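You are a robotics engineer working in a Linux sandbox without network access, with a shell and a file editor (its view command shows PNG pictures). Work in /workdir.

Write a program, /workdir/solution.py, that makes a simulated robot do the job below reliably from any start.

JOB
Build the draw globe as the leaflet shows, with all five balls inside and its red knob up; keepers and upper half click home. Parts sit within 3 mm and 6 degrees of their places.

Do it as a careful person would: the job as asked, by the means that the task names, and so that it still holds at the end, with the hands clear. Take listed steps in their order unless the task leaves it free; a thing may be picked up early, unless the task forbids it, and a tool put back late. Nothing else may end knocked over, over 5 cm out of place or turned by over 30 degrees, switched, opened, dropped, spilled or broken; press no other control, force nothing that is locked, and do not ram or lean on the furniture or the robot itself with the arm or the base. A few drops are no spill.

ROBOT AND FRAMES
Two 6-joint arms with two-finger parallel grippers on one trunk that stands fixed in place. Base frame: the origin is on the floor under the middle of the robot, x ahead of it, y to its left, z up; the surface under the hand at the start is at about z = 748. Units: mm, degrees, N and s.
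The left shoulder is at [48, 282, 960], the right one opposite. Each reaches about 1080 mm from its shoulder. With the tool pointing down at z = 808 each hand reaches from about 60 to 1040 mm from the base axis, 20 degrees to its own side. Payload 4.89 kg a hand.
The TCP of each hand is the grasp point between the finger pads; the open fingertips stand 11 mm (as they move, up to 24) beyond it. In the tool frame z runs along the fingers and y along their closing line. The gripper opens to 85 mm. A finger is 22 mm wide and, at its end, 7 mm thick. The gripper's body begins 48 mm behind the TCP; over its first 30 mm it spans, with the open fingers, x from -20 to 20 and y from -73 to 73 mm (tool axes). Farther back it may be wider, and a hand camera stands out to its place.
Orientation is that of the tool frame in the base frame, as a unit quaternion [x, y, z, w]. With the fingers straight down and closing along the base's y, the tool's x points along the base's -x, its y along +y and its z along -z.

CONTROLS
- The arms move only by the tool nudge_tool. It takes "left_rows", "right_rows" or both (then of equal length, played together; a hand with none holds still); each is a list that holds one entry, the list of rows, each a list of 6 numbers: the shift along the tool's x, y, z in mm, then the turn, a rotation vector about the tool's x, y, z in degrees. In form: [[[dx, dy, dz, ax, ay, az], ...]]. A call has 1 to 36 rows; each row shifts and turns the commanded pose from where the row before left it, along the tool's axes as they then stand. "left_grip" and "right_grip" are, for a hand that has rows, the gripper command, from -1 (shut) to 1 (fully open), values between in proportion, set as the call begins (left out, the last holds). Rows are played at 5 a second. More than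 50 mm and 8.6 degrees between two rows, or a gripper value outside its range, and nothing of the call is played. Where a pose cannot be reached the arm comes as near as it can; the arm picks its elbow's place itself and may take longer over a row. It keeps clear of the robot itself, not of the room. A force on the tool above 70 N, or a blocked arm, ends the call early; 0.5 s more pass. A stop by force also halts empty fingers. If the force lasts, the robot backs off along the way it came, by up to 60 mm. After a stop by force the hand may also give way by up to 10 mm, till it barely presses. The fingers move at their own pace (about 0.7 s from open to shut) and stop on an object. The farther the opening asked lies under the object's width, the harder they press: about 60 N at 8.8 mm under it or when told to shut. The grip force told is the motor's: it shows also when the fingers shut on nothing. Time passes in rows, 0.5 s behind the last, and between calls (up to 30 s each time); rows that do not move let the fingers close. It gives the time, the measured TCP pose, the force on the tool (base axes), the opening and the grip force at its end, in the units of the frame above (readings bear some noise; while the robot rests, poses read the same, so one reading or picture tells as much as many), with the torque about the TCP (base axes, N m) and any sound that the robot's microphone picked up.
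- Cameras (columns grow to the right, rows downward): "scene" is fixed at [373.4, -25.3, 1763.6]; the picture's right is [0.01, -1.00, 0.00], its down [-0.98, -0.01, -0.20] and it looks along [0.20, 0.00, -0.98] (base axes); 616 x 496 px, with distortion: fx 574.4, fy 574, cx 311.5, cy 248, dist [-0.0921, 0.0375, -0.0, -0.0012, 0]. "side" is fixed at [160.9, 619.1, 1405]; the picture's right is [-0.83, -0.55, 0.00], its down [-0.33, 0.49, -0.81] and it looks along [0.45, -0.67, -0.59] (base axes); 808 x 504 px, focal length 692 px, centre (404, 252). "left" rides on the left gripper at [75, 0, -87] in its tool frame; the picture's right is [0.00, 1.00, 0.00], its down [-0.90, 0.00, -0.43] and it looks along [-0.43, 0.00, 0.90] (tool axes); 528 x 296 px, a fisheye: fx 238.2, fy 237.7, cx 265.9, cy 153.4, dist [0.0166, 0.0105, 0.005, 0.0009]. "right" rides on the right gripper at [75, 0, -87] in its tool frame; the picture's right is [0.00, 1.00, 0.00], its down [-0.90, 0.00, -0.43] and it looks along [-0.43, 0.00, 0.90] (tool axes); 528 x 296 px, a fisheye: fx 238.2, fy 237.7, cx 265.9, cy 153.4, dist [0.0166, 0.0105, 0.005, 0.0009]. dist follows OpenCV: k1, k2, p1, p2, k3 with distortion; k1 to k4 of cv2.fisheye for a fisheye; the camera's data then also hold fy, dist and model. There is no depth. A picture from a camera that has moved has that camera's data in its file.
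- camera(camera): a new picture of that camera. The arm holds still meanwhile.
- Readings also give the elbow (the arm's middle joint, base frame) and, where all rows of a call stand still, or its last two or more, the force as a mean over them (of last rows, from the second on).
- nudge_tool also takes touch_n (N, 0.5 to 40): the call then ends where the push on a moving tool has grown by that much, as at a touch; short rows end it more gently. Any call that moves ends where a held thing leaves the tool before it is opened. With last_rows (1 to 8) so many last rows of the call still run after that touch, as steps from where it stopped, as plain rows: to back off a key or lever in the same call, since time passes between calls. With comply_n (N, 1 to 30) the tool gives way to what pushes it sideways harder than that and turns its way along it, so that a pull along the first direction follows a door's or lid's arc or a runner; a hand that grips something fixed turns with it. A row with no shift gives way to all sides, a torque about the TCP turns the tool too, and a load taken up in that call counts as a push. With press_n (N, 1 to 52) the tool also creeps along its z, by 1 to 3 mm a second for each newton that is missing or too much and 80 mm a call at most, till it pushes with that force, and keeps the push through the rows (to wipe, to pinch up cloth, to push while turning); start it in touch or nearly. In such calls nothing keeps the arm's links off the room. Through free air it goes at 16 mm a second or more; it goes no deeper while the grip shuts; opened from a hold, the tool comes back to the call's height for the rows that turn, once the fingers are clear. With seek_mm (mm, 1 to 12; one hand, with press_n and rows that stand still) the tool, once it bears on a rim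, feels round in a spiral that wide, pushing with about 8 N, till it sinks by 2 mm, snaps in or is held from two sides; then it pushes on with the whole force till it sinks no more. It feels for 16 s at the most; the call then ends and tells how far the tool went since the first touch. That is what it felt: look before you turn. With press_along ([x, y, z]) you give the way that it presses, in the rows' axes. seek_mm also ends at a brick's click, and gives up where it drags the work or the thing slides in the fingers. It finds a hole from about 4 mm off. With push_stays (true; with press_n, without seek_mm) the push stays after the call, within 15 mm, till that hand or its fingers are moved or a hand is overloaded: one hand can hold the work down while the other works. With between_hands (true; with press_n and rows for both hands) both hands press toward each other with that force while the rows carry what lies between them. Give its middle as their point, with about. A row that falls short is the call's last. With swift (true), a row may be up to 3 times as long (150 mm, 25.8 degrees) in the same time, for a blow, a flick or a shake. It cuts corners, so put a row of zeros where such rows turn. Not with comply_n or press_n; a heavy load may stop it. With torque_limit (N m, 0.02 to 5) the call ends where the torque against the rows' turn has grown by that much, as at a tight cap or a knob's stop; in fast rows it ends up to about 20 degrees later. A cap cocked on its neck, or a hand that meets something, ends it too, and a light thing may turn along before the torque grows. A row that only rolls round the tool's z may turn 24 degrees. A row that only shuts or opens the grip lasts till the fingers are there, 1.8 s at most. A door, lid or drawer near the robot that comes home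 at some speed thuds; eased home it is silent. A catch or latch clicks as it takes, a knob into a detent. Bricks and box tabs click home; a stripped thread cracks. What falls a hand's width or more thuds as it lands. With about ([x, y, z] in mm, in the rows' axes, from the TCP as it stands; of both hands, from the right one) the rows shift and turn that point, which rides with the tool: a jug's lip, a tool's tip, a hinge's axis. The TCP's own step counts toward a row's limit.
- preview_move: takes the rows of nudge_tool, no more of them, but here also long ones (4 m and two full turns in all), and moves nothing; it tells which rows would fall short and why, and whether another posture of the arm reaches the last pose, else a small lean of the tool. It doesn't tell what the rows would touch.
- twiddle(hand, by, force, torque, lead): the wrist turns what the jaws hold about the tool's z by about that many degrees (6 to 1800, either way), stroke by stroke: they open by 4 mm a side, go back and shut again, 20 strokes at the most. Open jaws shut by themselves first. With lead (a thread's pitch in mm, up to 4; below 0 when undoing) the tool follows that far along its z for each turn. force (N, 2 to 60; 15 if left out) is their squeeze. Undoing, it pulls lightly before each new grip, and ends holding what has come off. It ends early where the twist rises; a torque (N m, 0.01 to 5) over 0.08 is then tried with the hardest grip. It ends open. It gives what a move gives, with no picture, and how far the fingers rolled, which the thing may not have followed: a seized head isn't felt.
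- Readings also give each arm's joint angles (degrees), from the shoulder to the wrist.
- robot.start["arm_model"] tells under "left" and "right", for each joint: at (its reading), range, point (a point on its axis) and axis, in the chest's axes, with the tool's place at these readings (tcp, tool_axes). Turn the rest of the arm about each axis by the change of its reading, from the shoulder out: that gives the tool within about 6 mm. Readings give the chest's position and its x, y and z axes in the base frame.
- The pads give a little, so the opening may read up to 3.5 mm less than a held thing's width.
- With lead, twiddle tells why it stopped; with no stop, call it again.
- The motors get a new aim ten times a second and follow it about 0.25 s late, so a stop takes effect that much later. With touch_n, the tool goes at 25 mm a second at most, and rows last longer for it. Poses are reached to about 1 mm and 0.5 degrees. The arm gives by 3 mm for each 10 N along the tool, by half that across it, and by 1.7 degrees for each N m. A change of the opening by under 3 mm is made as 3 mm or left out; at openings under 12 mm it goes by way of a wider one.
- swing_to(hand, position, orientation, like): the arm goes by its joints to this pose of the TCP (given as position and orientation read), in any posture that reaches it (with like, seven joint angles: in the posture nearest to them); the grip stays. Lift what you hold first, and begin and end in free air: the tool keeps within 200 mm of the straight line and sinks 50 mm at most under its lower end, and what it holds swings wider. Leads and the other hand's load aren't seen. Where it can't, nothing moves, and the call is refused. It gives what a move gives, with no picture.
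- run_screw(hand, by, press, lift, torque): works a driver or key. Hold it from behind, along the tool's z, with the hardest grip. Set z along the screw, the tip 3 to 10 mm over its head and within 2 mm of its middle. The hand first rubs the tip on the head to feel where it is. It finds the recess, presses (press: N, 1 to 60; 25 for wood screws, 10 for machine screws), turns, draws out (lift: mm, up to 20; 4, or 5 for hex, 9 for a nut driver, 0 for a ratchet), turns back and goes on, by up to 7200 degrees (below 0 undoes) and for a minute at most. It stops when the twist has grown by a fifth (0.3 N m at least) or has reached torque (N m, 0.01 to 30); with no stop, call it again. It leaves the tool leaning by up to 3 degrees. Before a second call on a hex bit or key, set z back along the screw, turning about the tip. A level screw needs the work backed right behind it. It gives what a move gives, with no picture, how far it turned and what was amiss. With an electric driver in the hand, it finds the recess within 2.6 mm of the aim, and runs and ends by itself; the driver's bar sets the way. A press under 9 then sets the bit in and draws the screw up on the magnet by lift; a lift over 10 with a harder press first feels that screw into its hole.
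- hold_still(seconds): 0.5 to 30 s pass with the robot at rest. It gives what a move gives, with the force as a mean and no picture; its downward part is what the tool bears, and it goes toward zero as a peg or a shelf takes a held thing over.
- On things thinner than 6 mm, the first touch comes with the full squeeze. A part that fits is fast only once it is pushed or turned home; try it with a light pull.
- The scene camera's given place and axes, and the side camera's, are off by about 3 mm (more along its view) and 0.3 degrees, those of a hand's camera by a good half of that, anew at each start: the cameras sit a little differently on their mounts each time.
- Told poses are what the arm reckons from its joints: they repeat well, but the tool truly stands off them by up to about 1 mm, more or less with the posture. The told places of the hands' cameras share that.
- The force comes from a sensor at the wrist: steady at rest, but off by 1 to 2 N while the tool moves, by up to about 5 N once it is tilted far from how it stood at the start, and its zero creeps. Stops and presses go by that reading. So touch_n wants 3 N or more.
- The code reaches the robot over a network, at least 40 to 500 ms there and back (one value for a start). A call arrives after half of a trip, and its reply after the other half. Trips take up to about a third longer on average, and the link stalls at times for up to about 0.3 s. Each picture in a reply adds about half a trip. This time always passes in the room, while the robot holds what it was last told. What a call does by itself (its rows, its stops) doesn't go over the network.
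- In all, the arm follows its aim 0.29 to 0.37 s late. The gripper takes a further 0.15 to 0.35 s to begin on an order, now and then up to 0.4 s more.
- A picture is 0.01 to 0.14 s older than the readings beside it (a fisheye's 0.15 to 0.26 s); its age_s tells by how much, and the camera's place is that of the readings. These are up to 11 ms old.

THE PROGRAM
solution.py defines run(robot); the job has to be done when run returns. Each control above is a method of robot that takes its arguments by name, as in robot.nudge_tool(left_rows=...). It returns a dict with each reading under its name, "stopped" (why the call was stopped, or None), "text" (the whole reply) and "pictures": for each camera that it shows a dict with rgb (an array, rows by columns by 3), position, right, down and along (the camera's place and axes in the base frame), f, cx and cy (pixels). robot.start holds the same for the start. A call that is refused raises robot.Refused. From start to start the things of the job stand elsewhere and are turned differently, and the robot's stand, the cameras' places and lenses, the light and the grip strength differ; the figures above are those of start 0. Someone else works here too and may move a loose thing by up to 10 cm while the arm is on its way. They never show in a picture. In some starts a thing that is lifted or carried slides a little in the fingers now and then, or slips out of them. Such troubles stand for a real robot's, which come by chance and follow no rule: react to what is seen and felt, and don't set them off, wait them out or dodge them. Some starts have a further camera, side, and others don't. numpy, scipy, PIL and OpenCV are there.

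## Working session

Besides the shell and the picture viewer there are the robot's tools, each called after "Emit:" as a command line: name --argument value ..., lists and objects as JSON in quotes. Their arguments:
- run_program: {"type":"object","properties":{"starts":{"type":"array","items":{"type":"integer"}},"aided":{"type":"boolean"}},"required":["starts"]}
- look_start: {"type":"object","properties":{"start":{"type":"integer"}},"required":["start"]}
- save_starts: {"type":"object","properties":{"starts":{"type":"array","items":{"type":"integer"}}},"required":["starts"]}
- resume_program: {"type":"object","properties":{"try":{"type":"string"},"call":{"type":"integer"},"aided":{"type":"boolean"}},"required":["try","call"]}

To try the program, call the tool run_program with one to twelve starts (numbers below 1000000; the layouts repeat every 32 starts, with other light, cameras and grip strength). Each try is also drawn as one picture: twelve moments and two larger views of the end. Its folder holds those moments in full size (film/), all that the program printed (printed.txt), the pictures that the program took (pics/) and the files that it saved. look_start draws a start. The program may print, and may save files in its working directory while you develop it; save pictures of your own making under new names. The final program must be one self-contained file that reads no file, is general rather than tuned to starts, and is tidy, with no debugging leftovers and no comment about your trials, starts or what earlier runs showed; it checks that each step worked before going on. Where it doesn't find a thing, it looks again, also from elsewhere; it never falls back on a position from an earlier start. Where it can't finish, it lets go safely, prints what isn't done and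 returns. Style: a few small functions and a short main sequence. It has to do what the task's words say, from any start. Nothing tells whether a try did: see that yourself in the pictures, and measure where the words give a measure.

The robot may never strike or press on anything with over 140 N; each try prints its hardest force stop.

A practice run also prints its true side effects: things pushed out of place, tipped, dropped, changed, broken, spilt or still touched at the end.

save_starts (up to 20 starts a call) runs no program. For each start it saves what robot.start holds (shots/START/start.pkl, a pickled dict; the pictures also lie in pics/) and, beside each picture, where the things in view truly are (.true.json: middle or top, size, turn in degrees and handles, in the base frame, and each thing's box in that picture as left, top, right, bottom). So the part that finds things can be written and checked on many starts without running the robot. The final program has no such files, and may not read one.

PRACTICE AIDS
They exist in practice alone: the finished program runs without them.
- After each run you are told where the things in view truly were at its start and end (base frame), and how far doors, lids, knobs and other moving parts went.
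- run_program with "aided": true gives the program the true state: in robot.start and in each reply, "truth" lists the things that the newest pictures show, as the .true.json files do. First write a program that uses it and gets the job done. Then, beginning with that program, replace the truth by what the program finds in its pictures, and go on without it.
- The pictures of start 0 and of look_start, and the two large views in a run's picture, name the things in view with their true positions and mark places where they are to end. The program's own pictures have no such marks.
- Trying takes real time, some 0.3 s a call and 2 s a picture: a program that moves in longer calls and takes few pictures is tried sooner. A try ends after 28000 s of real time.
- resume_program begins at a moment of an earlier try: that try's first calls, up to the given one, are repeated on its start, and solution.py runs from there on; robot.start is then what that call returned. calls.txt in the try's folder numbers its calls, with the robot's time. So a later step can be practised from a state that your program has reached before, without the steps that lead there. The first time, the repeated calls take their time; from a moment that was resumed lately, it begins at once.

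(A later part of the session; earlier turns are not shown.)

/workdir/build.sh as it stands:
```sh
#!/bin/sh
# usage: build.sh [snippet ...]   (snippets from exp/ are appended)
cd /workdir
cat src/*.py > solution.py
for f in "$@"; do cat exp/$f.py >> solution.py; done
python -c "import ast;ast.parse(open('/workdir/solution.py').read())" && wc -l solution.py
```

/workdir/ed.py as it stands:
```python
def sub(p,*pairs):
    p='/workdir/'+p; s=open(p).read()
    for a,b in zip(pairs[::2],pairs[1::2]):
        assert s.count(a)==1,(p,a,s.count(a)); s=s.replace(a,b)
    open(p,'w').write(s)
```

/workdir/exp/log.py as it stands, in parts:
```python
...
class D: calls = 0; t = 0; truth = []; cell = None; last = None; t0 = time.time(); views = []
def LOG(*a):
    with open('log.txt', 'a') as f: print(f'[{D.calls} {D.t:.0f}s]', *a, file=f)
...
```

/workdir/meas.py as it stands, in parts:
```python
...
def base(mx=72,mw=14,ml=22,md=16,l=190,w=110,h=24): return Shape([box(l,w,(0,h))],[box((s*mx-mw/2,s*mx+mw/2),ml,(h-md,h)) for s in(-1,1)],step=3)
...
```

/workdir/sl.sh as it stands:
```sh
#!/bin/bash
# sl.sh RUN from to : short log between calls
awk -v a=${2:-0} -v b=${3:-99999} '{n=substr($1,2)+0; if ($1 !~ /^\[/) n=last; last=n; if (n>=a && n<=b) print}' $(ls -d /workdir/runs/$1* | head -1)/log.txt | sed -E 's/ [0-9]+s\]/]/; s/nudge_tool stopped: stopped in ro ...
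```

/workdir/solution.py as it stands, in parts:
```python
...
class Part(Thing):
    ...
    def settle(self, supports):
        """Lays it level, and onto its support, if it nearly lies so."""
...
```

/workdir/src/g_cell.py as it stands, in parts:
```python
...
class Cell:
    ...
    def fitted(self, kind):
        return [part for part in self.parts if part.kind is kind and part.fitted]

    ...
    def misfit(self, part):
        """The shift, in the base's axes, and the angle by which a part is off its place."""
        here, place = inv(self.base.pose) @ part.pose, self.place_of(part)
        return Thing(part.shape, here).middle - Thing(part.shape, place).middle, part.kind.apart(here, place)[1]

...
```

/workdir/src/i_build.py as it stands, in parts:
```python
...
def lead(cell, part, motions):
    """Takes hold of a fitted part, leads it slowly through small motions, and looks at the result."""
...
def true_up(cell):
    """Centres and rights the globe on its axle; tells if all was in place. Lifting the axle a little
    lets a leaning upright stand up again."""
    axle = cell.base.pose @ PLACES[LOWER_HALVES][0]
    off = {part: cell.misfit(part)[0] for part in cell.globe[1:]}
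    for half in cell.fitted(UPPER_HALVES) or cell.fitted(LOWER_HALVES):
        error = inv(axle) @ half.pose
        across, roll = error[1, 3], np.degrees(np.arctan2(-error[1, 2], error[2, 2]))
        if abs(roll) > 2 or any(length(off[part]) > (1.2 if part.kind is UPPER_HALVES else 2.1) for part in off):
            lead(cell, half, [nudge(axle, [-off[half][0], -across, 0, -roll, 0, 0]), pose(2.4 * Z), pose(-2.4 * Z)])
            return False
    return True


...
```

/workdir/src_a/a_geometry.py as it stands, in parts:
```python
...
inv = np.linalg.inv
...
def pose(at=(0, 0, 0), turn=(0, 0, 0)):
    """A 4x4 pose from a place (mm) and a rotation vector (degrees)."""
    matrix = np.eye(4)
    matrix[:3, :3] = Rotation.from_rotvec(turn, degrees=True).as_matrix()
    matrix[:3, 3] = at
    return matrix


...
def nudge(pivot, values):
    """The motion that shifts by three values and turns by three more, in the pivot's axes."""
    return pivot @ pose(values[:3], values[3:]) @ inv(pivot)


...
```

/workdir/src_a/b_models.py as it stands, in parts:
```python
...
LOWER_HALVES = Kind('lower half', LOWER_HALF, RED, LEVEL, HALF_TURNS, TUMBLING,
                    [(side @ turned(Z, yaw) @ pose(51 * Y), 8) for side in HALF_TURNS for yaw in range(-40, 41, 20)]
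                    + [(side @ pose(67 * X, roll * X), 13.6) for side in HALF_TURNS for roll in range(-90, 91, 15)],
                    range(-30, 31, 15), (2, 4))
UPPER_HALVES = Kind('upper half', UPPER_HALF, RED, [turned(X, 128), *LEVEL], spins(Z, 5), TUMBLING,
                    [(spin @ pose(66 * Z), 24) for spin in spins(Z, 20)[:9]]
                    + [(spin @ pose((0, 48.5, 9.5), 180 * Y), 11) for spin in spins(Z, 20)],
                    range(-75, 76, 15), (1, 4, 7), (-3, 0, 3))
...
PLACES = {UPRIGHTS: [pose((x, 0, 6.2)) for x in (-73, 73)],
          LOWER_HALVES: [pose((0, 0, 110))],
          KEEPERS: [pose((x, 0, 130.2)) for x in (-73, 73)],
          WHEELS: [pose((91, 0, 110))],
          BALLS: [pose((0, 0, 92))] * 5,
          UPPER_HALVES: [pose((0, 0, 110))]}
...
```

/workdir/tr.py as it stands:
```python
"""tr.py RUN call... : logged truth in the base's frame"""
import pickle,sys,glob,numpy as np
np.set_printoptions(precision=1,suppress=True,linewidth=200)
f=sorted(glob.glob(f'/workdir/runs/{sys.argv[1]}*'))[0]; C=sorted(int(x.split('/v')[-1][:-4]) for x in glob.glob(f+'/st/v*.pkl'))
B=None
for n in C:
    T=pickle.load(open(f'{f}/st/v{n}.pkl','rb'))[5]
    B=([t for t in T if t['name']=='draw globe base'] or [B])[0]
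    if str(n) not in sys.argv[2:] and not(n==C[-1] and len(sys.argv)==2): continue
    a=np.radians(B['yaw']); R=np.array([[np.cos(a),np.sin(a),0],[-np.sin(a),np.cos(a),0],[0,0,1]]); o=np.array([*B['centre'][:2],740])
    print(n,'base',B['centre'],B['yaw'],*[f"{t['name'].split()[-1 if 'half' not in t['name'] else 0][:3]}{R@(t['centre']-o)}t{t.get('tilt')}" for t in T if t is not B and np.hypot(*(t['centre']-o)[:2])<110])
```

```bash
cd /workdir; ./sl.sh 039_start1034 | tail -9; python tr.py 039_start1034 478 493 | sed 's/bal\[[^]]*\]t[0-9]*//g'
```

```text
[472] | heard: snap
[472] press 25 moved [-0.1 0.5 -1.5] clicked True
[478] like follow_base base 1.12 err[-0.5 -2.6 -0.0] tilt 0/0 yaw 2/2.0
[478] globe upr[0.2 0.1] low[1.4 -0.3] upr[-0.1 -0.2] han[0.3 -0.4] kee[0.2 0.3] kee[0.7 -0.0] upp[1.0 -0.6] base moved [0.2 -0.1 -0.0]
[478] == lead upper half [-1.0 0.4 0.0 -0.8 0.0 0.0]
[481] sighted 0.53 [-0.2 0.1 0.0] 
[493] like follow_base base 1.10 err[-0.5 -2.4 -0.0] tilt 0/0 yaw 3/2.0
[493] globe upr[0.0 0.2] low[0.1 0.4] upr[-0.3 -0.1] han[-1.2 -0.1] kee[-0.0 0.4] kee[0.5 -0.2] upp[-0.5 -0.4] base moved [-0.1 0.2 0.0]
[495] END real 923s cpu 26s rss 147
478 base [709.0, -41.0, 752.0] 2.0 upr[73.  -0.5 65. ]t0 upr[-73.1  -1.4  65. ]t0 low[ 1. -0. 85.]t1      whe[ 92.   -0.2 110. ]t1 kee[-73.1  -1.4 127. ]t0 kee[ 73.   -0.5 127. ]t0 upp[  1.  -1. 148.]t1
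493 base [709.0, -41.0, 752.0] 2.0 upr[73.1  0.5 65. ]t0 upr[-73.1  -1.4  65. ]t0 low[-1.  1. 85.]t2      whe[ 90.   -0.1 110. ]t2 kee[-73.1  -1.4 127. ]t0 kee[ 73.1   0.5 127. ]t0 upp[ -0.1  -2.  147. ]t2
```

```bash
cd /workdir; cat > exp/wall.py <<'E'


def true_up(cell):
    if not cell.fitted(UPPER_HALVES): return True
    for wall in 0, 0, 0, -1.2, -1.2, -1.2, 1.2, 1.2, -0.8, -0.8, 0:
        axle = cell.base.pose @ PLACES[LOWER_HALVES][0]
        half = cell.fitted(UPPER_HALVES)[0]
        error = inv(axle) @ half.pose
        across, roll = error[1, 3], np.degrees(np.arctan2(-error[1, 2], error[2, 2]))
        lead(cell, half, [nudge(axle, [-cell.misfit(half)[0][0], wall - across, 0, -roll, 0, 0]), pose(2.4 * Z), pose(-2.4 * Z)])
        error = inv(cell.base.pose @ PLACES[LOWER_HALVES][0]) @ half.pose
        LOG('WALL', wall, f'before {across:.1f} {roll:.1f} after {error[1, 3]:.1f} {np.degrees(np.arctan2(-error[1, 2], error[2, 2])):.1f}', [(t['name'][:3], t['centre'][1], t['tilt']) for t in D.truth if t['name'] in ('upper globe half', 'forked upright', 'draw globe base')], np.mean([t['centre'][1] for t in D.truth if t['name'] == 'number ball']))
    return True
E
./build.sh log wall
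```

```text
1920 solution.py
```

Emit:
resume_program --try "038_start1034" --call 451 --aided true

```text
start 1034: the program ran to its end; ended at 1613 s after 195 calls; force stops 0; side effects: none; picture: runs/040_start1034/film.png
truly, at the start (base frame, mm): draw globe base middle [708.0, -41.0, 752.0], turned 2.0 degrees; forked upright middle [594.0, 81.0, 807.0], turned -8.0 degrees; forked upright middle [570.0, 12.0, 799.0], turned -169.0 degrees; lower globe half middle [755.0, 138.0, 779.0], turned -90.0 degrees; number ball middle [847.0, -325.0, 747.0], turned 176.0 degrees; number ball middle [517.0, -332.0, 747.0], turned 140.0 degrees; number ball middle [532.0, -198.0, 755.0], turned 159.0 degrees; number ball middle [509.0, -239.0, 747.0], turned 63.0 degrees; number ball middle [618.0, -138.0, 747.0], turned 12.0 degrees; hand wheel middle [558.0, -143.0, 761.0], turned -19.0 degrees; axle keeper middle [519.0, 5.0, 748.0], turned 55.0 degrees; axle keeper middle [589.0, 245.0, 748.0], turned 41.0 degrees; upper globe half middle [728.0, -205.0, 785.0], turned -164.0 degrees; drip catcher middle [630.0, -480.0, 761.0], turned -90.0 degrees; thumb nut middle [560.0, -480.0, 756.0], turned -90.0 degrees; batter funnel middle [755.0, -515.0, 800.0], turned -90.0 degrees
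truly, at the end (base frame, mm): draw globe base middle [709.0, -41.0, 752.0], turned 2.0 degrees; forked upright middle [782.0, -39.0, 805.0], turned 2.0 degrees; forked upright middle [636.0, -45.0, 805.0], turned -178.0 degrees; lower globe half middle [710.0, -41.0, 825.0], turned 2.0 degrees; number ball middle [722.0, -44.0, 813.0], turned -66.0 degrees; number ball middle [710.0, -54.0, 812.0], turned 170.0 degrees; number ball middle [716.0, -28.0, 814.0], turned 167.0 degrees; number ball middle [697.0, -46.0, 813.0], turned 86.0 degrees; number ball middle [709.0, -40.0, 820.0], turned 57.0 degrees; hand wheel middle [800.0, -38.0, 850.0], turned 2.0 degrees; axle keeper middle [636.0, -45.0, 867.0], turned -178.0 degrees; axle keeper middle [782.0, -39.0, 867.0], turned -177.0 degrees; upper globe half middle [710.0, -44.0, 887.0], turned -149.0 degrees; thumb nut middle [560.0, -555.0, 756.0], turned -90.0 degrees; thumb nut middle [560.0, -480.0, 756.0], turned -90.0 degrees; drip catcher middle [630.0, -480.0, 761.0], turned -90.0 degrees
The draw globe is built.
```

```bash
cd /workdir; grep WALL runs/040_start1034/log.txt | sed -E "s/\[[0-9]+ [0-9]+s\] //; s/'//g; s/\.0,/,/g"
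```

```text
WALL 0 before -0.4 0.1 after -0.3 2.8 [(dra, -41, 0), (for, -38, 0), (for, -45, 0), (upp, -44, 3)] -42.4
WALL 0 before -0.3 2.8 after 0.1 2.7 [(dra, -41, 0), (for, -38, 0), (for, -44, 0), (upp, -43, 3)] -41.8
WALL 0 before 0.1 2.7 after -0.3 0.4 [(dra, -41, 0), (for, -38, 0), (for, -45, 0), (upp, -42, 0)] -43.6
WALL -1.2 before -0.3 0.4 after -0.5 0.5 [(dra, -41, 0), (for, -39, 0), (for, -45, 0), (upp, -42, 0)] -44.2
WALL -1.2 before -0.5 0.5 after -0.5 1.2 [(dra, -41, 0), (for, -39, 0), (for, -45, 0), (upp, -43, 1)] -43.4
WALL -1.2 before -0.5 1.2 after -0.6 0.1 [(dra, -41, 0), (for, -39, 0), (for, -45, 0), (upp, -42, 0)] -44.4
WALL 1.2 before -0.6 0.1 after 0.3 3.2 [(dra, -41, 0), (for, -38, 0), (for, -44, 0), (upp, -43, 3)] -41.2
WALL 1.2 before 0.3 3.2 after 0.2 2.7 [(dra, -41, 0), (for, -38, 0), (for, -44, 0), (upp, -43, 3)] -41.6
WALL -0.8 before 0.2 2.7 after -0.6 0.6 [(dra, -41, 0), (for, -39, 0), (for, -45, 0), (upp, -42, 0)] -43.8
WALL -0.8 before -0.6 0.6 after -0.5 2.3 [(dra, -41, 0), (for, -39, 0), (for, -45, 0), (upp, -43, 2)] -42.6
WALL 0 before -0.5 2.3 after -0.3 2.6 [(dra, -41, 0), (for, -39, 0), (for, -45, 0), (upp, -44, 3)] -42.4
```

```bash
cd /workdir; python - <<'E'
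from ed import sub
sub('src/i_build.py','''    """Centres and rights the globe on its axle; tells if all was in place. Lifting the axle a little
    lets a leaning upright stand up again."""''','''    """Centres and rights the globe on its axle; tells if all was in place. The axle is set against that
    side of the forks to which the balls' weight rolls it, and lifted a little to let the uprights settle."""''',
'''        across, roll = error[1, 3], np.degrees(np.arctan2(-error[1, 2], error[2, 2]))
''','''        roll = np.degrees(np.arctan2(-error[1, 2], error[2, 2]))
        across = error[1, 3] + np.clip(roll / 2, -1.2, 1.2)
''')
E
./build.sh; awk 'length>120' solution.py | wc -l; grep -nE "open\(|pickle|import os|print\(" solution.py; python -m pyflakes solution.py 2>&1 | head
L=($(cat layouts.txt)); (python o6.py ${L[@]:0:4} > /tmp/dry1.txt 2>&1 & python o6.py ${L[@]:16:4} > /tmp/dry2.txt 2>&1; wait); cat /tmp/dry1.txt /tmp/dry2.txt | grep -v stopover | cut -c1-160
```

```text
1822 solution.py
0
1772:            print(f'{name}: {trouble}')
1822:    print('Not done: ' + '; '.join(faults(cell)) if faults(cell) else 'The draw globe is built.')
python3.13: No module named pyflakes
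019_start0:40 done 3103 136 31s
019_start1:40 done 3270 141 33s
022_start66:40 done 3149 136 49s
020_start35:63 done 3124 136 35s
021_start48:40 done 3451 146 46s
018_start17:40 done 3321 141 29s
022_start82:40 done 3221 141 74s
021_start51:40 done 3316 144 35s
```

```bash
cd /workdir; cp solution.py final_v3.py; rm -rf src_v3; cp -r src src_v3; cat ends.py
```

```text
import cv2,glob,sys,numpy as np
ims=[]
for d in sorted(glob.glob(f'/workdir/runs/{sys.argv[1]}_*')):
    im=cv2.imread(d+'/film.png')[400:600,960:1280][20:190,60:280]; im=cv2.resize(im,None,fx=2,fy=2,interpolation=cv2.INTER_CUBIC)
    F=sorted(glob.glob(d+'/pics/*.png'),key=lambda f:int(f.split('/')[-1].split('_')[0]))
    im=cv2.resize(cv2.imread(F[-1])[0:230,116:416],None,fx=1.3,fy=1.3,interpolation=cv2.INTER_CUBIC)
    ims.append(cv2.putText(im,d.split('start')[-1],(5,22),0,.7,(0,0,255),2))
ims+=[0*ims[0]]*(-len(ims)%3)
cv2.imwrite('/workdir/v/a.png',np.vstack([np.hstack(ims[i:i+3]) for i in range(0,len(ims),3)]))
```

Emit:
run_program --starts '[1035,1036,1037,1038,1039,1040,1041,1042,1043]'

```text
start 1035: the program ran to its end; ended at 1284 s after 511 calls; force stops 0; side effects: none; picture: runs/041_start1035/film.png
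truly, at the start (base frame, mm): draw globe base middle [686.0, 27.0, 752.0], turned -92.0 degrees; forked upright middle [511.0, 243.0, 799.0], turned -74.0 degrees; forked upright middle [586.0, 194.0, 807.0], turned -176.0 degrees; lower globe half middle [755.0, 238.0, 779.0], turned -90.0 degrees; number ball middle [783.0, -279.0, 747.0], turned 30.0 degrees; number ball middle [536.0, -204.0, 755.0], turned -35.0 degrees; number ball middle [776.0, -64.0, 747.0], turned -134.0 degrees; number ball middle [800.0, 112.0, 747.0], turned 169.0 degrees; number ball middle [568.0, -19.0, 747.0], turned -179.0 degrees; hand wheel middle [513.0, 105.0, 761.0], turned -138.0 degrees; axle keeper middle [635.0, 373.0, 748.0], turned 58.0 degrees; axle keeper middle [676.0, 241.0, 756.0], turned -33.0 degrees; upper globe half middle [674.0, -199.0, 786.0], turned 97.0 degrees; folded blue t-shirt middle [656.0, 508.0, 791.0], turned -90.0 degrees; folded blue t-shirt middle [658.0, 515.0, 771.0], turned -89.0 degrees; folded blue t-shirt middle [646.0, 509.0, 750.0], turned -91.0 degrees
truly, at the end (base frame, mm): draw globe base middle [686.0, 27.0, 752.0], turned -92.0 degrees; forked upright middle [689.0, 100.0, 805.0], turned -92.0 degrees; forked upright middle [684.0, -46.0, 805.0], turned -92.0 degrees; lower globe half middle [686.0, 27.0, 825.0], turned -92.0 degrees; number ball middle [694.0, 17.0, 813.0], turned 78.0 degrees; number ball middle [673.0, 30.0, 813.0], turned -116.0 degrees; number ball middle [679.0, 16.0, 813.0], turned 113.0 degrees; number ball middle [697.0, 32.0, 813.0], turned -91.0 degrees; number ball middle [684.0, 40.0, 813.0], turned 157.0 degrees; hand wheel middle [683.0, -65.0, 850.0], turned 88.0 degrees; axle keeper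 middle [689.0, 100.0, 867.0], turned 88.0 degrees; axle keeper middle [684.0, -46.0, 867.0], turned -92.0 degrees; upper globe half middle [687.0, 27.0, 888.0], turned 100.0 degrees; folded blue t-shirt middle [656.0, 508.0, 791.0], turned -90.0 degrees; bridge bar middle [560.0, -625.0, 754.0], turned -90.0 degrees; thumb nut middle [560.0, -455.0, 756.0], turned -90.0 degrees
upright: it slid in the fingers
keeper: it was moved
hand wheel: it slipped out of the fingers
The draw globe is built.

start 1036: the program ran to its end; ended at 1038 s after 453 calls; force stops 0; side effects: none; picture: runs/041_start1036/film.png
truly, at the start (base frame, mm): draw globe base middle [640.0, 30.0, 752.0], turned -90.0 degrees; forked upright middle [529.0, 109.0, 799.0], turned 58.0 degrees; forked upright middle [453.0, -35.0, 799.0], turned 100.0 degrees; lower globe half middle [705.0, 238.0, 779.0], turned -90.0 degrees; number ball middle [532.0, -220.0, 755.0], turned 66.0 degrees; number ball middle [526.0, -11.0, 747.0], turned -168.0 degrees; number ball middle [451.0, -273.0, 747.0], turned 34.0 degrees; number ball middle [505.0, -21.0, 747.0], turned -40.0 degrees; number ball middle [740.0, 12.0, 747.0], turned 52.0 degrees; hand wheel middle [749.0, 99.0, 761.0], turned -179.0 degrees; axle keeper middle [531.0, 355.0, 748.0], turned 59.0 degrees; axle keeper middle [461.0, 97.0, 748.0], turned -142.0 degrees; upper globe half middle [706.0, -158.0, 785.0], turned -165.0 degrees; batter funnel middle [705.0, -415.0, 800.0], turned -90.0 degrees; drip catcher middle [580.0, -380.0, 761.0], turned -90.0 degrees; thumb nut middle [510.0, -380.0, 756.0], turned -90.0 degrees
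truly, at the end (base frame, mm): draw globe base middle [640.0, 31.0, 752.0], turned -90.0 degrees; forked upright middle [640.0, 104.0, 805.0], turned 90.0 degrees; forked upright middle [640.0, -42.0, 805.0], turned 90.0 degrees; lower globe half middle [641.0, 31.0, 825.0], turned -90.0 degrees; number ball middle [645.0, 19.0, 813.0], turned -36.0 degrees; number ball middle [643.0, 44.0, 813.0], turned -134.0 degrees; number ball middle [629.0, 38.0, 813.0], turned 107.0 degrees; number ball middle [651.0, 32.0, 813.0], turned -67.0 degrees; number ball middle [630.0, 23.0, 813.0], turned -60.0 degrees; hand wheel middle [640.0, -61.0, 850.0], turned 90.0 degrees; axle keeper middle [640.0, 104.0, 867.0], turned 90.0 degrees; axle keeper middle [640.0, -42.0, 867.0], turned 90.0 degrees; upper globe half middle [640.0, 31.0, 888.0], turned -110.0 degrees; folded blue t-shirt middle [606.0, 508.0, 791.0], turned -90.0 degrees; folded blue t-shirt middle [608.0, 515.0, 771.0], turned -89.0 degrees; bridge bar middle [510.0, -625.0, 754.0], turned -90.0 degrees
The draw globe is built.

start 1037: the program ran to its end; ended at 1579 s after 557 calls; force stops 0; side effects: none; picture: runs/041_start1037/film.png
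truly, at the start (base frame, mm): draw globe base middle [690.0, 130.0, 752.0], turned -90.0 degrees; forked upright middle [579.0, 412.0, 807.0], turned -40.0 degrees; forked upright middle [542.0, 301.0, 807.0], turned 163.0 degrees; lower globe half middle [755.0, 338.0, 779.0], turned -90.0 degrees; number ball middle [581.0, -82.0, 755.0], turned -114.0 degrees; number ball middle [608.0, 218.0, 747.0], turned -45.0 degrees; number ball middle [518.0, 75.0, 747.0], turned 177.0 degrees; number ball middle [600.0, -14.0, 755.0], turned 5.0 degrees; number ball middle [731.0, -163.0, 755.0], turned -30.0 degrees; hand wheel middle [568.0, 66.0, 761.0], turned 4.0 degrees; axle keeper middle [659.0, 358.0, 756.0], turned 147.0 degrees; axle keeper middle [610.0, 106.0, 748.0], turned 172.0 degrees; upper globe half middle [715.0, -76.0, 785.0], turned -3.0 degrees; thumb nut middle [560.0, -280.0, 756.0], turned -90.0 degrees; drip catcher middle [630.0, -280.0, 761.0], turned -90.0 degrees; batter funnel middle [755.0, -315.0, 800.0], turned -90.0 degrees
truly, at the end (base frame, mm): draw globe base middle [691.0, 130.0, 752.0], turned -90.0 degrees; forked upright middle [691.0, 57.0, 805.0], turned -90.0 degrees; forked upright middle [691.0, 203.0, 805.0], turned 90.0 degrees; lower globe half middle [691.0, 130.0, 825.0], turned -90.0 degrees; number ball middle [703.0, 138.0, 814.0], turned -102.0 degrees; number ball middle [685.0, 118.0, 813.0], turned -86.0 degrees; number ball middle [676.0, 131.0, 814.0], turned -164.0 degrees; number ball middle [691.0, 131.0, 818.0], turned -19.0 degrees; number ball middle [702.0, 123.0, 813.0], turned 35.0 degrees; hand wheel middle [690.0, 39.0, 850.0], turned 90.0 degrees; axle keeper middle [691.0, 203.0, 867.0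], turned 90.0 degrees; axle keeper middle [691.0, 57.0, 867.0], turned -90.0 degrees; upper globe half middle [691.0, 130.0, 888.0], turned 41.0 degrees; folded blue t-shirt middle [656.0, 608.0, 791.0], turned -90.0 degrees; bridge bar middle [560.0, -525.0, 754.0], turned -90.0 degrees; folded blue t-shirt middle [658.0, 615.0, 771.0], turned -89.0 degrees
upright: it slid in the fingers
keeper: it did not click
The draw globe is built.

start 1038: the program ran to its end; ended at 1488 s after 589 calls; force stops 0; side effects: globe upright1 on the floor; picture: runs/041_start1038/film.png
truly, at the start (base frame, mm): draw globe base middle [715.0, -24.0, 752.0], turned 95.0 degrees; forked upright middle [781.0, -371.0, 778.0], turned -91.0 degrees; forked upright middle [832.0, -258.0, 807.0], turned 150.0 degrees; lower globe half middle [645.0, -238.0, 779.0], turned 90.0 degrees; number ball middle [558.0, 244.0, 747.0], turned -56.0 degrees; number ball middle [772.0, 125.0, 755.0], turned 77.0 degrees; number ball middle [674.0, 114.0, 755.0], turned 56.0 degrees; number ball middle [863.0, 257.0, 755.0], turned 172.0 degrees; number ball middle [907.0, 185.0, 747.0], turned -79.0 degrees; hand wheel middle [868.0, -134.0, 761.0], turned -162.0 degrees; axle keeper middle [741.0, -363.0, 748.0], turned 92.0 degrees; axle keeper middle [855.0, 52.0, 748.0], turned -96.0 degrees; upper globe half middle [640.0, 195.0, 785.0], turned 90.0 degrees; batter funnel middle [645.0, 415.0, 800.0], turned 90.0 degrees; draw globe leaflet middle [459.0, -30.0, 873.0], turned 90.0 degrees; drip catcher middle [770.0, 380.0, 761.0], turned 90.0 degrees
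truly, at the end (base frame, mm): draw globe base middle [715.0, -24.0, 752.0], turned 95.0 degrees; forked upright middle [810.0, -259.0, 760.0], turned 0.0 degrees; forked upright middle [921.0, -359.0, 7.0], turned -150.0 degrees; lower globe half middle [645.0, -238.0, 779.0], turned 90.0 degrees; number ball middle [558.0, 244.0, 747.0], turned -56.0 degrees; number ball middle [772.0, 125.0, 755.0], turned 77.0 degrees; number ball middle [674.0, 114.0, 755.0], turned 56.0 degrees; number ball middle [863.0, 257.0, 755.0], turned 172.0 degrees; number ball middle [907.0, 185.0, 747.0], turned -79.0 degrees; hand wheel middle [868.0, -134.0, 761.0], turned -162.0 degrees; axle keeper middle [741.0, -363.0, 748.0], turned 92.0 degrees; axle keeper middle [855.0, 52.0, 748.0], turned -96.0 degrees; upper globe half middle [640.0, 195.0, 785.0], turned 90.0 degrees; batter dispenser leaflet middle [459.0, 625.0, 873.0], turned 90.0 degrees; batter funnel middle [645.0, 415.0, 800.0], turned 90.0 degrees; folded blue t-shirt middle [744.0, -508.0, 791.0], turned 90.0 degrees
upright: it slipped out of the fingers
upright: it is not where it was
Not done: upright not fitted (2); lower half not fitted (1); keeper not fitted (2); hand wheel not fitted (1); ball not fitted (5); upper half not fitted (1)

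start 1039: the program ran to its end; ended at 1087 s after 457 calls; force stops 0; side effects: none; picture: runs/041_start1039/film.png
truly, at the start (base frame, mm): draw globe base middle [640.0, 80.0, 752.0], turned -90.0 degrees; forked upright middle [546.0, 390.0, 799.0], turned 145.0 degrees; forked upright middle [475.0, 151.0, 799.0], turned 78.0 degrees; lower globe half middle [640.0, 278.0, 780.0], turned 11.0 degrees; number ball middle [502.0, 231.0, 755.0], turned -7.0 degrees; number ball middle [547.0, 41.0, 747.0], turned 94.0 degrees; number ball middle [515.0, -247.0, 747.0], turned 67.0 degrees; number ball middle [492.0, -150.0, 755.0], turned -25.0 degrees; number ball middle [719.0, -19.0, 747.0], turned 109.0 degrees; hand wheel middle [742.0, 46.0, 761.0], turned 99.0 degrees; axle keeper middle [462.0, 345.0, 748.0], turned 171.0 degrees; axle keeper middle [716.0, 392.0, 748.0], turned 56.0 degrees; upper globe half middle [664.0, -139.0, 785.0], turned 110.0 degrees; batter funnel middle [705.0, -365.0, 800.0], turned -90.0 degrees; drip catcher middle [580.0, -330.0, 761.0], turned -90.0 degrees; thumb nut middle [510.0, -330.0, 756.0], turned -90.0 degrees
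truly, at the end (base frame, mm): draw globe base middle [640.0, 80.0, 752.0], turned -90.0 degrees; forked upright middle [640.0, 153.0, 805.0], turned 90.0 degrees; forked upright middle [641.0, 7.0, 805.0], turned 90.0 degrees; lower globe half middle [641.0, 81.0, 825.0], turned -90.0 degrees; number ball middle [646.0, 69.0, 813.0], turned -151.0 degrees; number ball middle [627.0, 81.0, 813.0], turned 131.0 degrees; number ball middle [646.0, 94.0, 813.0], turned -33.0 degrees; number ball middle [654.0, 81.0, 813.0], turned -120.0 degrees; number ball middle [640.0, 81.0, 820.0], turned -18.0 degrees; hand wheel middle [641.0, -11.0, 850.0], turned 90.0 degrees; axle keeper middle [641.0, 7.0, 867.0], turned -90.0 degrees; axle keeper middle [640.0, 153.0, 867.0], turned 90.0 degrees; upper globe half middle [641.0, 81.0, 888.0], turned 156.0 degrees; folded blue t-shirt middle [606.0, 558.0, 791.0], turned -90.0 degrees; bridge bar middle [510.0, -575.0, 754.0], turned -90.0 degrees; folded blue t-shirt middle [608.0, 565.0, 771.0], turned -89.0 degrees
The draw globe is built.

start 1040: the program ran to its end; ended at 1333 s after 543 calls; force stops 0; side effects: none; picture: runs/041_start1040/film.png
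truly, at the start (base frame, mm): draw globe base middle [667.0, -26.0, 752.0], turned -90.0 degrees; forked upright middle [839.0, -108.0, 799.0], turned -167.0 degrees; forked upright middle [871.0, 52.0, 799.0], turned 92.0 degrees; lower globe half middle [645.0, -238.0, 779.0], turned 90.0 degrees; number ball middle [814.0, 288.0, 747.0], turned -82.0 degrees; number ball middle [758.0, 45.0, 747.0], turned 71.0 degrees; number ball middle [826.0, 32.0, 747.0], turned 51.0 degrees; number ball middle [912.0, -75.0, 747.0], turned -165.0 degrees; number ball middle [590.0, 275.0, 747.0], turned -38.0 degrees; hand wheel middle [898.0, 2.0, 761.0], turned -145.0 degrees; axle keeper middle [782.0, 1.0, 748.0], turned -45.0 degrees; axle keeper middle [784.0, -60.0, 748.0], turned 22.0 degrees; upper globe half middle [685.0, 202.0, 785.0], turned 1.0 degrees; draw globe leaflet middle [461.0, 6.0, 873.0], turned 90.0 degrees; batter funnel middle [645.0, 415.0, 800.0], turned 90.0 degrees; folded blue t-shirt middle [744.0, -508.0, 791.0], turned 90.0 degrees
truly, at the end (base frame, mm): draw globe base middle [667.0, -27.0, 752.0], turned -90.0 degrees; forked upright middle [667.0, -100.0, 805.0], turned -90.0 degrees; forked upright middle [667.0, 46.0, 805.0], turned 91.0 degrees; lower globe half middle [667.0, -27.0, 825.0], turned 90.0 degrees; number ball middle [666.0, -14.0, 813.0], turned -98.0 degrees; number ball middle [678.0, -36.0, 813.0], turned -12.0 degrees; number ball middle [667.0, -28.0, 819.0], turned 115.0 degrees; number ball middle [679.0, -21.0, 813.0], turned 139.0 degrees; number ball middle [654.0, -35.0, 814.0], turned 114.0 degrees; hand wheel middle [668.0, -119.0, 850.0], turned -90.0 degrees; axle keeper middle [667.0, 46.0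, 867.0], turned -89.0 degrees; axle keeper middle [667.0, -100.0, 867.0], turned 91.0 degrees; upper globe half middle [668.0, -27.0, 888.0], turned -30.0 degrees; batter dispenser leaflet middle [459.0, 625.0, 873.0], turned 90.0 degrees; batter funnel middle [645.0, 415.0, 800.0], turned 90.0 degrees; square post middle [620.0, 795.0, 829.0], turned 90.0 degrees
keeper: it slipped out of the fingers
keeper: the left arm was stopped on its way
ball: it slipped out of the fingers
ball: it is not where it was
The draw globe is built.

start 1041: the program ran to its end; ended at 1236 s after 501 calls; force stops 0; side effects: none; picture: runs/041_start1041/film.png
truly, at the start (base frame, mm): draw globe base middle [668.0, -7.0, 752.0], turned 173.0 degrees; forked upright middle [526.0, 36.0, 756.0], turned 90.0 degrees; forked upright middle [484.0, -91.0, 799.0], turned 86.0 degrees; lower globe half middle [705.0, 188.0, 779.0], turned -90.0 degrees; number ball middle [570.0, -203.0, 762.0], turned -6.0 degrees; number ball middle [528.0, -369.0, 747.0], turned -36.0 degrees; number ball middle [515.0, -230.0, 762.0], turned -14.0 degrees; number ball middle [541.0, 196.0, 755.0], turned 5.0 degrees; number ball middle [439.0, -195.0, 747.0], turned -10.0 degrees; hand wheel middle [480.0, 51.0, 748.0], turned 89.0 degrees; axle keeper middle [461.0, 221.0, 748.0], turned 33.0 degrees; axle keeper middle [618.0, 101.0, 755.0], turned -90.0 degrees; upper globe half middle [660.0, -256.0, 785.0], turned 75.0 degrees; thumb nut middle [510.0, -430.0, 756.0], turned -90.0 degrees; drip catcher middle [580.0, -430.0, 761.0], turned -90.0 degrees; batter funnel middle [705.0, -465.0, 800.0], turned -90.0 degrees
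truly, at the end (base frame, mm): draw globe base middle [668.0, -7.0, 752.0], turned 173.0 degrees; forked upright middle [741.0, -15.0, 805.0], turned 173.0 degrees; forked upright middle [595.0, 2.0, 805.0], turned 173.0 degrees; lower globe half middle [669.0, -6.0, 825.0], turned 173.0 degrees; number ball middle [657.0, -11.0, 813.0], turned -137.0 degrees; number ball middle [659.0, 4.0, 813.0], turned -63.0 degrees; number ball middle [671.0, -5.0, 813.0], turned -80.0 degrees; number ball middle [662.0, -5.0, 825.0], turned -99.0 degrees; number ball middle [682.0, -16.0, 815.0], turned 27.0 degrees; hand wheel middle [578.0, 5.0, 850.0], turned 174.0 degrees; axle keeper middle [595.0, 2.0, 867.0], turned 175.0 degrees; axle keeper middle [741.0, -15.0, 867.0], turned 173.0 degrees; upper globe half middle [668.0, -7.0, 888.0], turned 92.0 degrees; folded blue t-shirt middle [606.0, 458.0, 791.0], turned -90.0 degrees; thumb nut middle [510.0, -505.0, 756.0], turned -90.0 degrees; folded blue t-shirt middle [608.0, 465.0, 771.0], turned -89.0 degrees
lower half: it slipped out of the fingers
ball: it slipped out of the fingers
ball: it is not where it was
The draw globe is built.

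start 1042: the program ran to its end; ended at 1294 s after 498 calls; force stops 0; side effects: none; picture: runs/041_start1042/film.png
truly, at the start (base frame, mm): draw globe base middle [604.0, -50.0, 752.0], turned -2.0 degrees; forked upright middle [438.0, 176.0, 807.0], turned 70.0 degrees; forked upright middle [489.0, 162.0, 807.0], turned -18.0 degrees; lower globe half middle [713.0, 267.0, 779.0], turned 179.0 degrees; number ball middle [465.0, -353.0, 747.0], turned -28.0 degrees; number ball middle [677.0, -137.0, 747.0], turned 48.0 degrees; number ball middle [423.0, -123.0, 747.0], turned 70.0 degrees; number ball middle [464.0, -73.0, 747.0], turned -122.0 degrees; number ball middle [693.0, 38.0, 747.0], turned -101.0 degrees; hand wheel middle [499.0, -359.0, 761.0], turned -121.0 degrees; axle keeper middle [444.0, 54.0, 748.0], turned 15.0 degrees; axle keeper middle [702.0, 83.0, 748.0], turned 146.0 degrees; upper globe half middle [609.0, -267.0, 785.0], turned 157.0 degrees; batter funnel middle [655.0, -465.0, 800.0], turned -90.0 degrees; drip catcher middle [530.0, -430.0, 761.0], turned -90.0 degrees; thumb nut middle [460.0, -430.0, 756.0], turned -90.0 degrees
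truly, at the end (base frame, mm): draw globe base middle [604.0, -50.0, 752.0], turned -2.0 degrees; forked upright middle [531.0, -48.0, 805.0], turned -2.0 degrees; forked upright middle [677.0, -53.0, 805.0], turned 178.0 degrees; lower globe half middle [606.0, -51.0, 825.0], turned 178.0 degrees; number ball middle [606.0, -64.0, 813.0], turned 115.0 degrees; number ball middle [593.0, -56.0, 813.0], turned -62.0 degrees; number ball middle [620.0, -43.0, 815.0], turned -123.0 degrees; number ball middle [606.0, -48.0, 813.0], turned 164.0 degrees; number ball middle [602.0, -56.0, 825.0], turned -164.0 degrees; hand wheel middle [697.0, -54.0, 850.0], turned 177.0 degrees; axle keeper middle [531.0, -48.0, 867.0], turned 178.0 degrees; axle keeper middle [677.0, -53.0, 867.0], turned 178.0 degrees; upper globe half middle [606.0, -51.0, 888.0], turned -152.0 degrees; folded blue t-shirt middle [556.0, 458.0, 791.0], turned -90.0 degrees; batter funnel middle [655.0, -465.0, 800.0], turned -90.0 degrees; thumb nut middle [460.0, -505.0, 756.0], turned -90.0 degrees
keeper: it slipped out of the fingers
The draw globe is built.

start 1043: the program ran to its end; ended at 1336 s after 562 calls; force stops 0; side effects: none; picture: runs/041_start1043/film.png
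truly, at the start (base frame, mm): draw globe base middle [697.0, 27.0, 752.0], turned -92.0 degrees; forked upright middle [593.0, 349.0, 799.0], turned -95.0 degrees; forked upright middle [507.0, 182.0, 799.0], turned -179.0 degrees; lower globe half middle [755.0, 238.0, 779.0], turned -90.0 degrees; number ball middle [671.0, 147.0, 747.0], turned -23.0 degrees; number ball middle [806.0, -238.0, 755.0], turned 175.0 degrees; number ball middle [567.0, 3.0, 751.0], turned -89.0 degrees; number ball middle [787.0, 93.0, 747.0], turned 174.0 degrees; number ball middle [493.0, -153.0, 747.0], turned -123.0 degrees; hand wheel middle [543.0, 124.0, 761.0], turned 111.0 degrees; axle keeper middle [604.0, 158.0, 756.0], turned -79.0 degrees; axle keeper middle [603.0, 117.0, 748.0], turned 60.0 degrees; upper globe half middle [704.0, -179.0, 785.0], turned -90.0 degrees; folded blue t-shirt middle [656.0, 508.0, 791.0], turned -90.0 degrees; folded blue t-shirt middle [658.0, 515.0, 771.0], turned -89.0 degrees; folded blue t-shirt middle [646.0, 509.0, 750.0], turned -91.0 degrees
truly, at the end (base frame, mm): draw globe base middle [697.0, 27.0, 752.0], turned -93.0 degrees; forked upright middle [700.0, 100.0, 805.0], turned -93.0 degrees; forked upright middle [694.0, -46.0, 805.0], turned -92.0 degrees; lower globe half middle [698.0, 26.0, 825.0], turned -92.0 degrees; number ball middle [692.0, 38.0, 813.0], turned -9.0 degrees; number ball middle [698.0, 26.0, 820.0], turned -47.0 degrees; number ball middle [686.0, 20.0, 812.0], turned -5.0 degrees; number ball middle [702.0, 13.0, 813.0], turned -51.0 degrees; hand wheel middle [693.0, -64.0, 850.0], turned 88.0 degrees; axle keeper middle [700.0, 100.0, 867.0], turned 87.0 degrees; axle keeper middle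 [694.0, -46.0, 867.0], turned 88.0 degrees; upper globe half middle [696.0, 26.0, 887.0], turned -47.0 degrees; folded blue t-shirt middle [656.0, 508.0, 791.0], turned -90.0 degrees; bridge bar middle [560.0, -625.0, 754.0], turned -90.0 degrees; thumb nut middle [560.0, -455.0, 756.0], turned -90.0 degrees; folded blue t-shirt middle [658.0, 515.0, 771.0], turned -89.0 degrees
hand wheel: it does not sit in the fingers as it was taken
hand wheel: it does not sit in the fingers as it was taken
hand wheel: it does not sit in the fingers as it was taken
The draw globe is built.
```

```bash
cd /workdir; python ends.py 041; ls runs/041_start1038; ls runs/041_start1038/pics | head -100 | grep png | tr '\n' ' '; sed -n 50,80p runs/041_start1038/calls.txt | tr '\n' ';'
```

```text
calls.txt
film
film.png
pics
printed.txt
solution.py
000_left.png 000_right.png 000_scene.png 000_side.png 003_left.png 007_right.png 012_left.png 015_left.png 017_left.png 020_left.png 022_left.png 024_left.png 027_left.png 029_left.png 035_right.png 037_right.png 040_right.png 042_right.png 044_right.png 047_right.png 049_right.png 052_right.png 055_right.png 057_right.png 060_right.png 063_right.png 065_right.png 068_right.png 071_right.png 073_right.png 076_right.png 080_right.png 084_right.png 092_right.png 094_right.png 096_right.png 099_right.png 101_right.png 103_right.png 106_right.png 108_right.png 110_right.png 115_left.png 117_left.png 120_left.png 122_left.png 124_left.png 126_left.png 128_left.png 131_left.png 50 119.0 s camera;51 123.0 s nudge_tool;52 123.1 s camera;53 127.1 s nudge_tool;54 127.2 s camera;55 134.4 s nudge_tool;56 134.5 s camera;57 138.7 s nudge_tool;58 138.8 s camera;59 142.8 s nudge_tool;60 142.9 s camera;61 144.9 s nudge_tool;62 152.0 s nudge_tool;63 152.1 s camera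;64 153.2 s nudge_tool;65 155.7 s nudge_tool;66 157.6 s nudge_tool;67 157.7 s camera;68 159.5 s nudge_tool;69 163.3 s nudge_tool;70 165.0 s nudge_tool;71 168.2 s nudge_tool;72 172.6 s nudge_tool;73 172.7 s camera;74 176.8 s nudge_tool;75 176.8 s camera;76 180.9 s nudge_tool;77 180.9 s camera;78 201.4 s nudge_tool;79 201.5 s camera;80 205.7 s nudge_tool;
```

View /workdir/v/a.png

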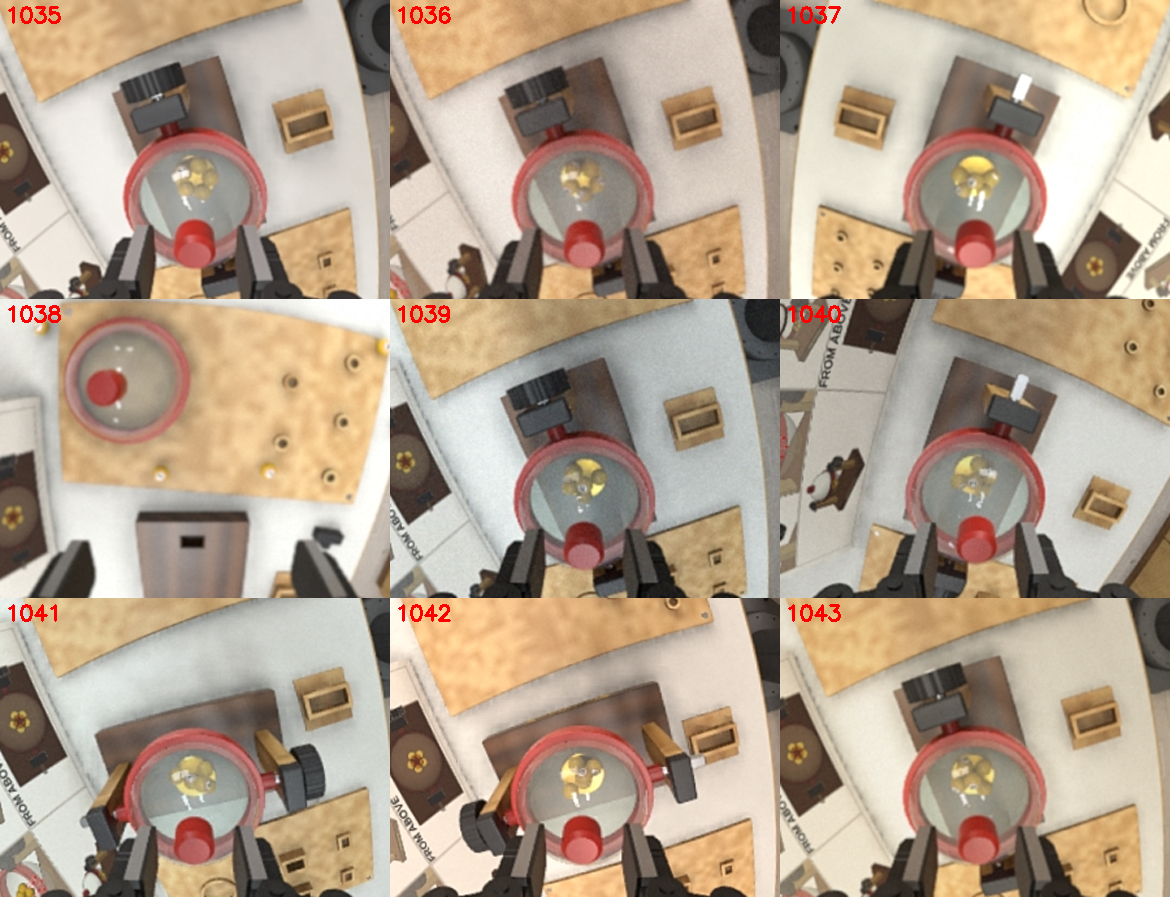

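```bash
cd /workdir; cat > sq.py <<'E'
"""sq.py RUN n[:x,y,r] ... : the program's pictures side by side"""
import cv2,glob,sys,numpy as np,json
ims=[]
for a in sys.argv[1:]:
    if '_start' in a: d=f'/workdir/runs/{a}'; continue
    n,_,z=a.partition(':'); F=sorted(glob.glob(d+'/pics/*.png'),key=lambda f:int(f.split('/')[-1].split('_')[0]))
    f=F[int(n)] if int(n)<0 else min(F,key=lambda f:abs(int(f.split('/')[-1].split('_')[0])-int(n))); im=cv2.imread(f)
    if z:
        x,y,r=map(int,z.split(',')); im=cv2.resize(np.pad(im,((200,200),(200,200),(0,0)))[y+200-r*296//528:y+200+r*296//528,x+200-r:x+200+r],(528,296),interpolation=cv2.INTER_CUBIC)
    ims.append(cv2.putText(im,d.split('start')[-1]+' '+f.split('/')[-1][:-4],(5,22),0,.6,(0,0,255),2))
ims+=[0*ims[0]]*(len(ims)%2)
cv2.imwrite('/workdir/v/a.png',np.vstack([np.hstack(ims[i:i+2]) for i in range(0,len(ims),2)]))
E
python sq.py 041_start1043 -1:264,140,50 -2:264,140,50 041_start1038 68 71 73 76 80 84; tr '\n' ';' < runs/041_start1038/calls.txt | cut -c1500-2300
```

```text
 s camera;78 201.4 s nudge_tool;79 201.5 s camera;80 205.7 s nudge_tool;81 205.8 s camera;82 210.0 s nudge_tool;83 210.1 s camera;84 226.0 s nudge_tool;85 226.1 s camera;86 230.1 s nudge_tool;87 230.2 s camera;88 234.2 s nudge_tool;89 234.3 s camera;90 246.4 s nudge_tool;91 248.3 s nudge_tool;92 254.7 s nudge_tool;93 254.8 s camera;94 257.0 s nudge_tool;95 257.1 s camera;96 260.3 s nudge_tool;97 260.4 s camera;98 262.7 s nudge_tool;99 262.7 s camera;100 265.2 s nudge_tool;101 265.3 s camera;102 267.5 s nudge_tool;103 267.6 s camera;104 271.8 s nudge_tool;105 271.8 s camera;106 274.1 s nudge_tool;107 274.1 s camera;108 278.3 s nudge_tool;109 279.2 s nudge_tool;110 284.6 s nudge_tool;111 284.7 s camera;112 286.9 s nudge_tool;113 287.0 s camera;114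 290.4 s nudge_tool;115 290.5 s camera;116 292
```

View /workdir/v/a.png

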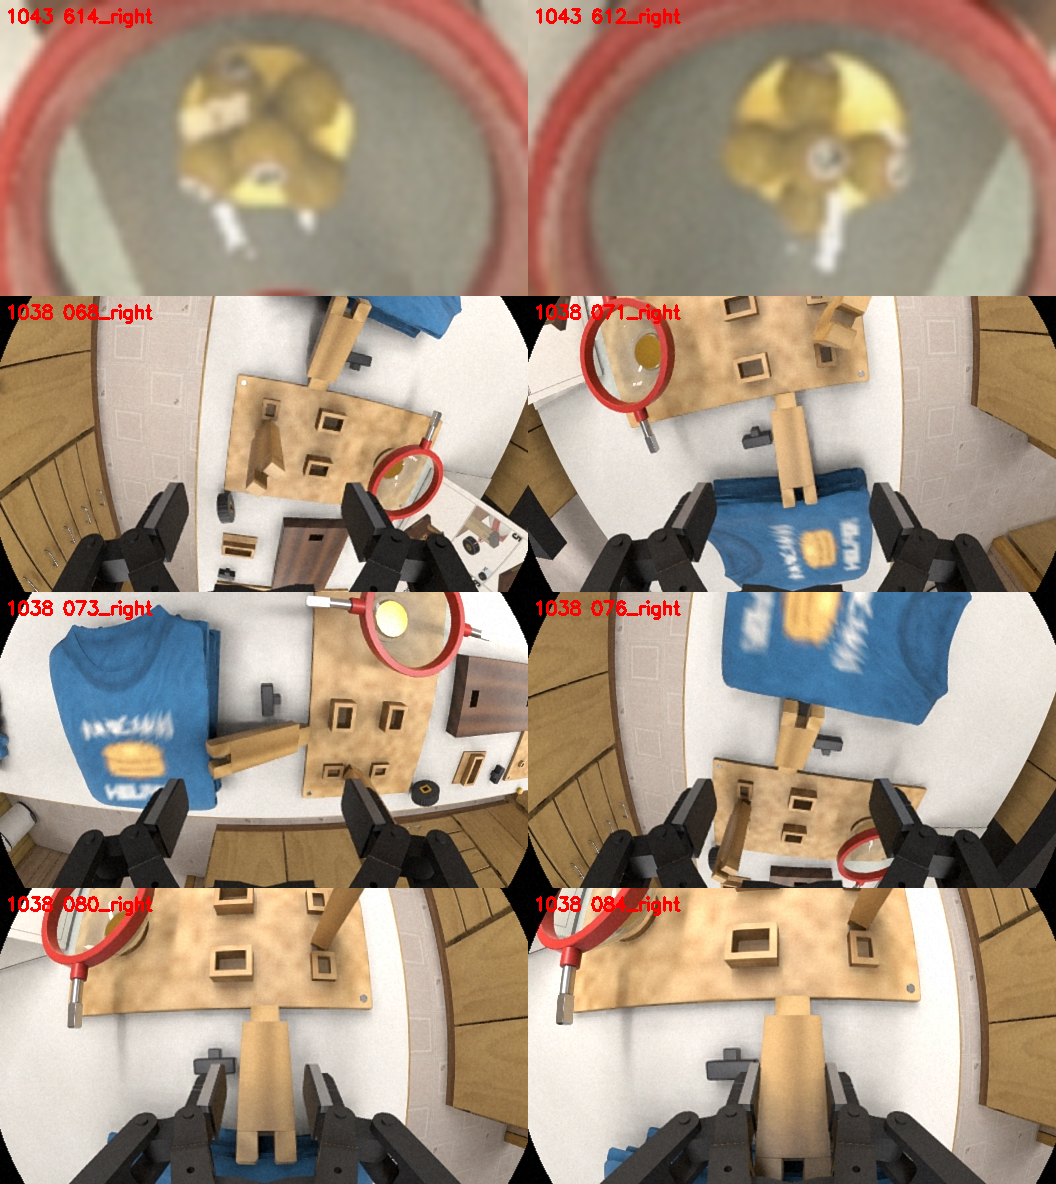

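```bash
cd /workdir; python sq.py 041_start1038 92 94 96 99; ls runs/041_start1038/film; cat runs/041_start1038/printed.txt | head
```

```text
00_0s.png
01_41s.png
02_66s.png
03_143s.png
04_201s.png
05_307s.png
06_405s.png
07_587s.png
08_768s.png
09_1105s.png
10_1293s.png
11_1488s.png
upright: it slipped out of the fingers
upright: it is not where it was
Not done: upright not fitted (2); lower half not fitted (1); keeper not fitted (2); hand wheel not fitted (1); ball not fitted (5); upper half not fitted (1)
```

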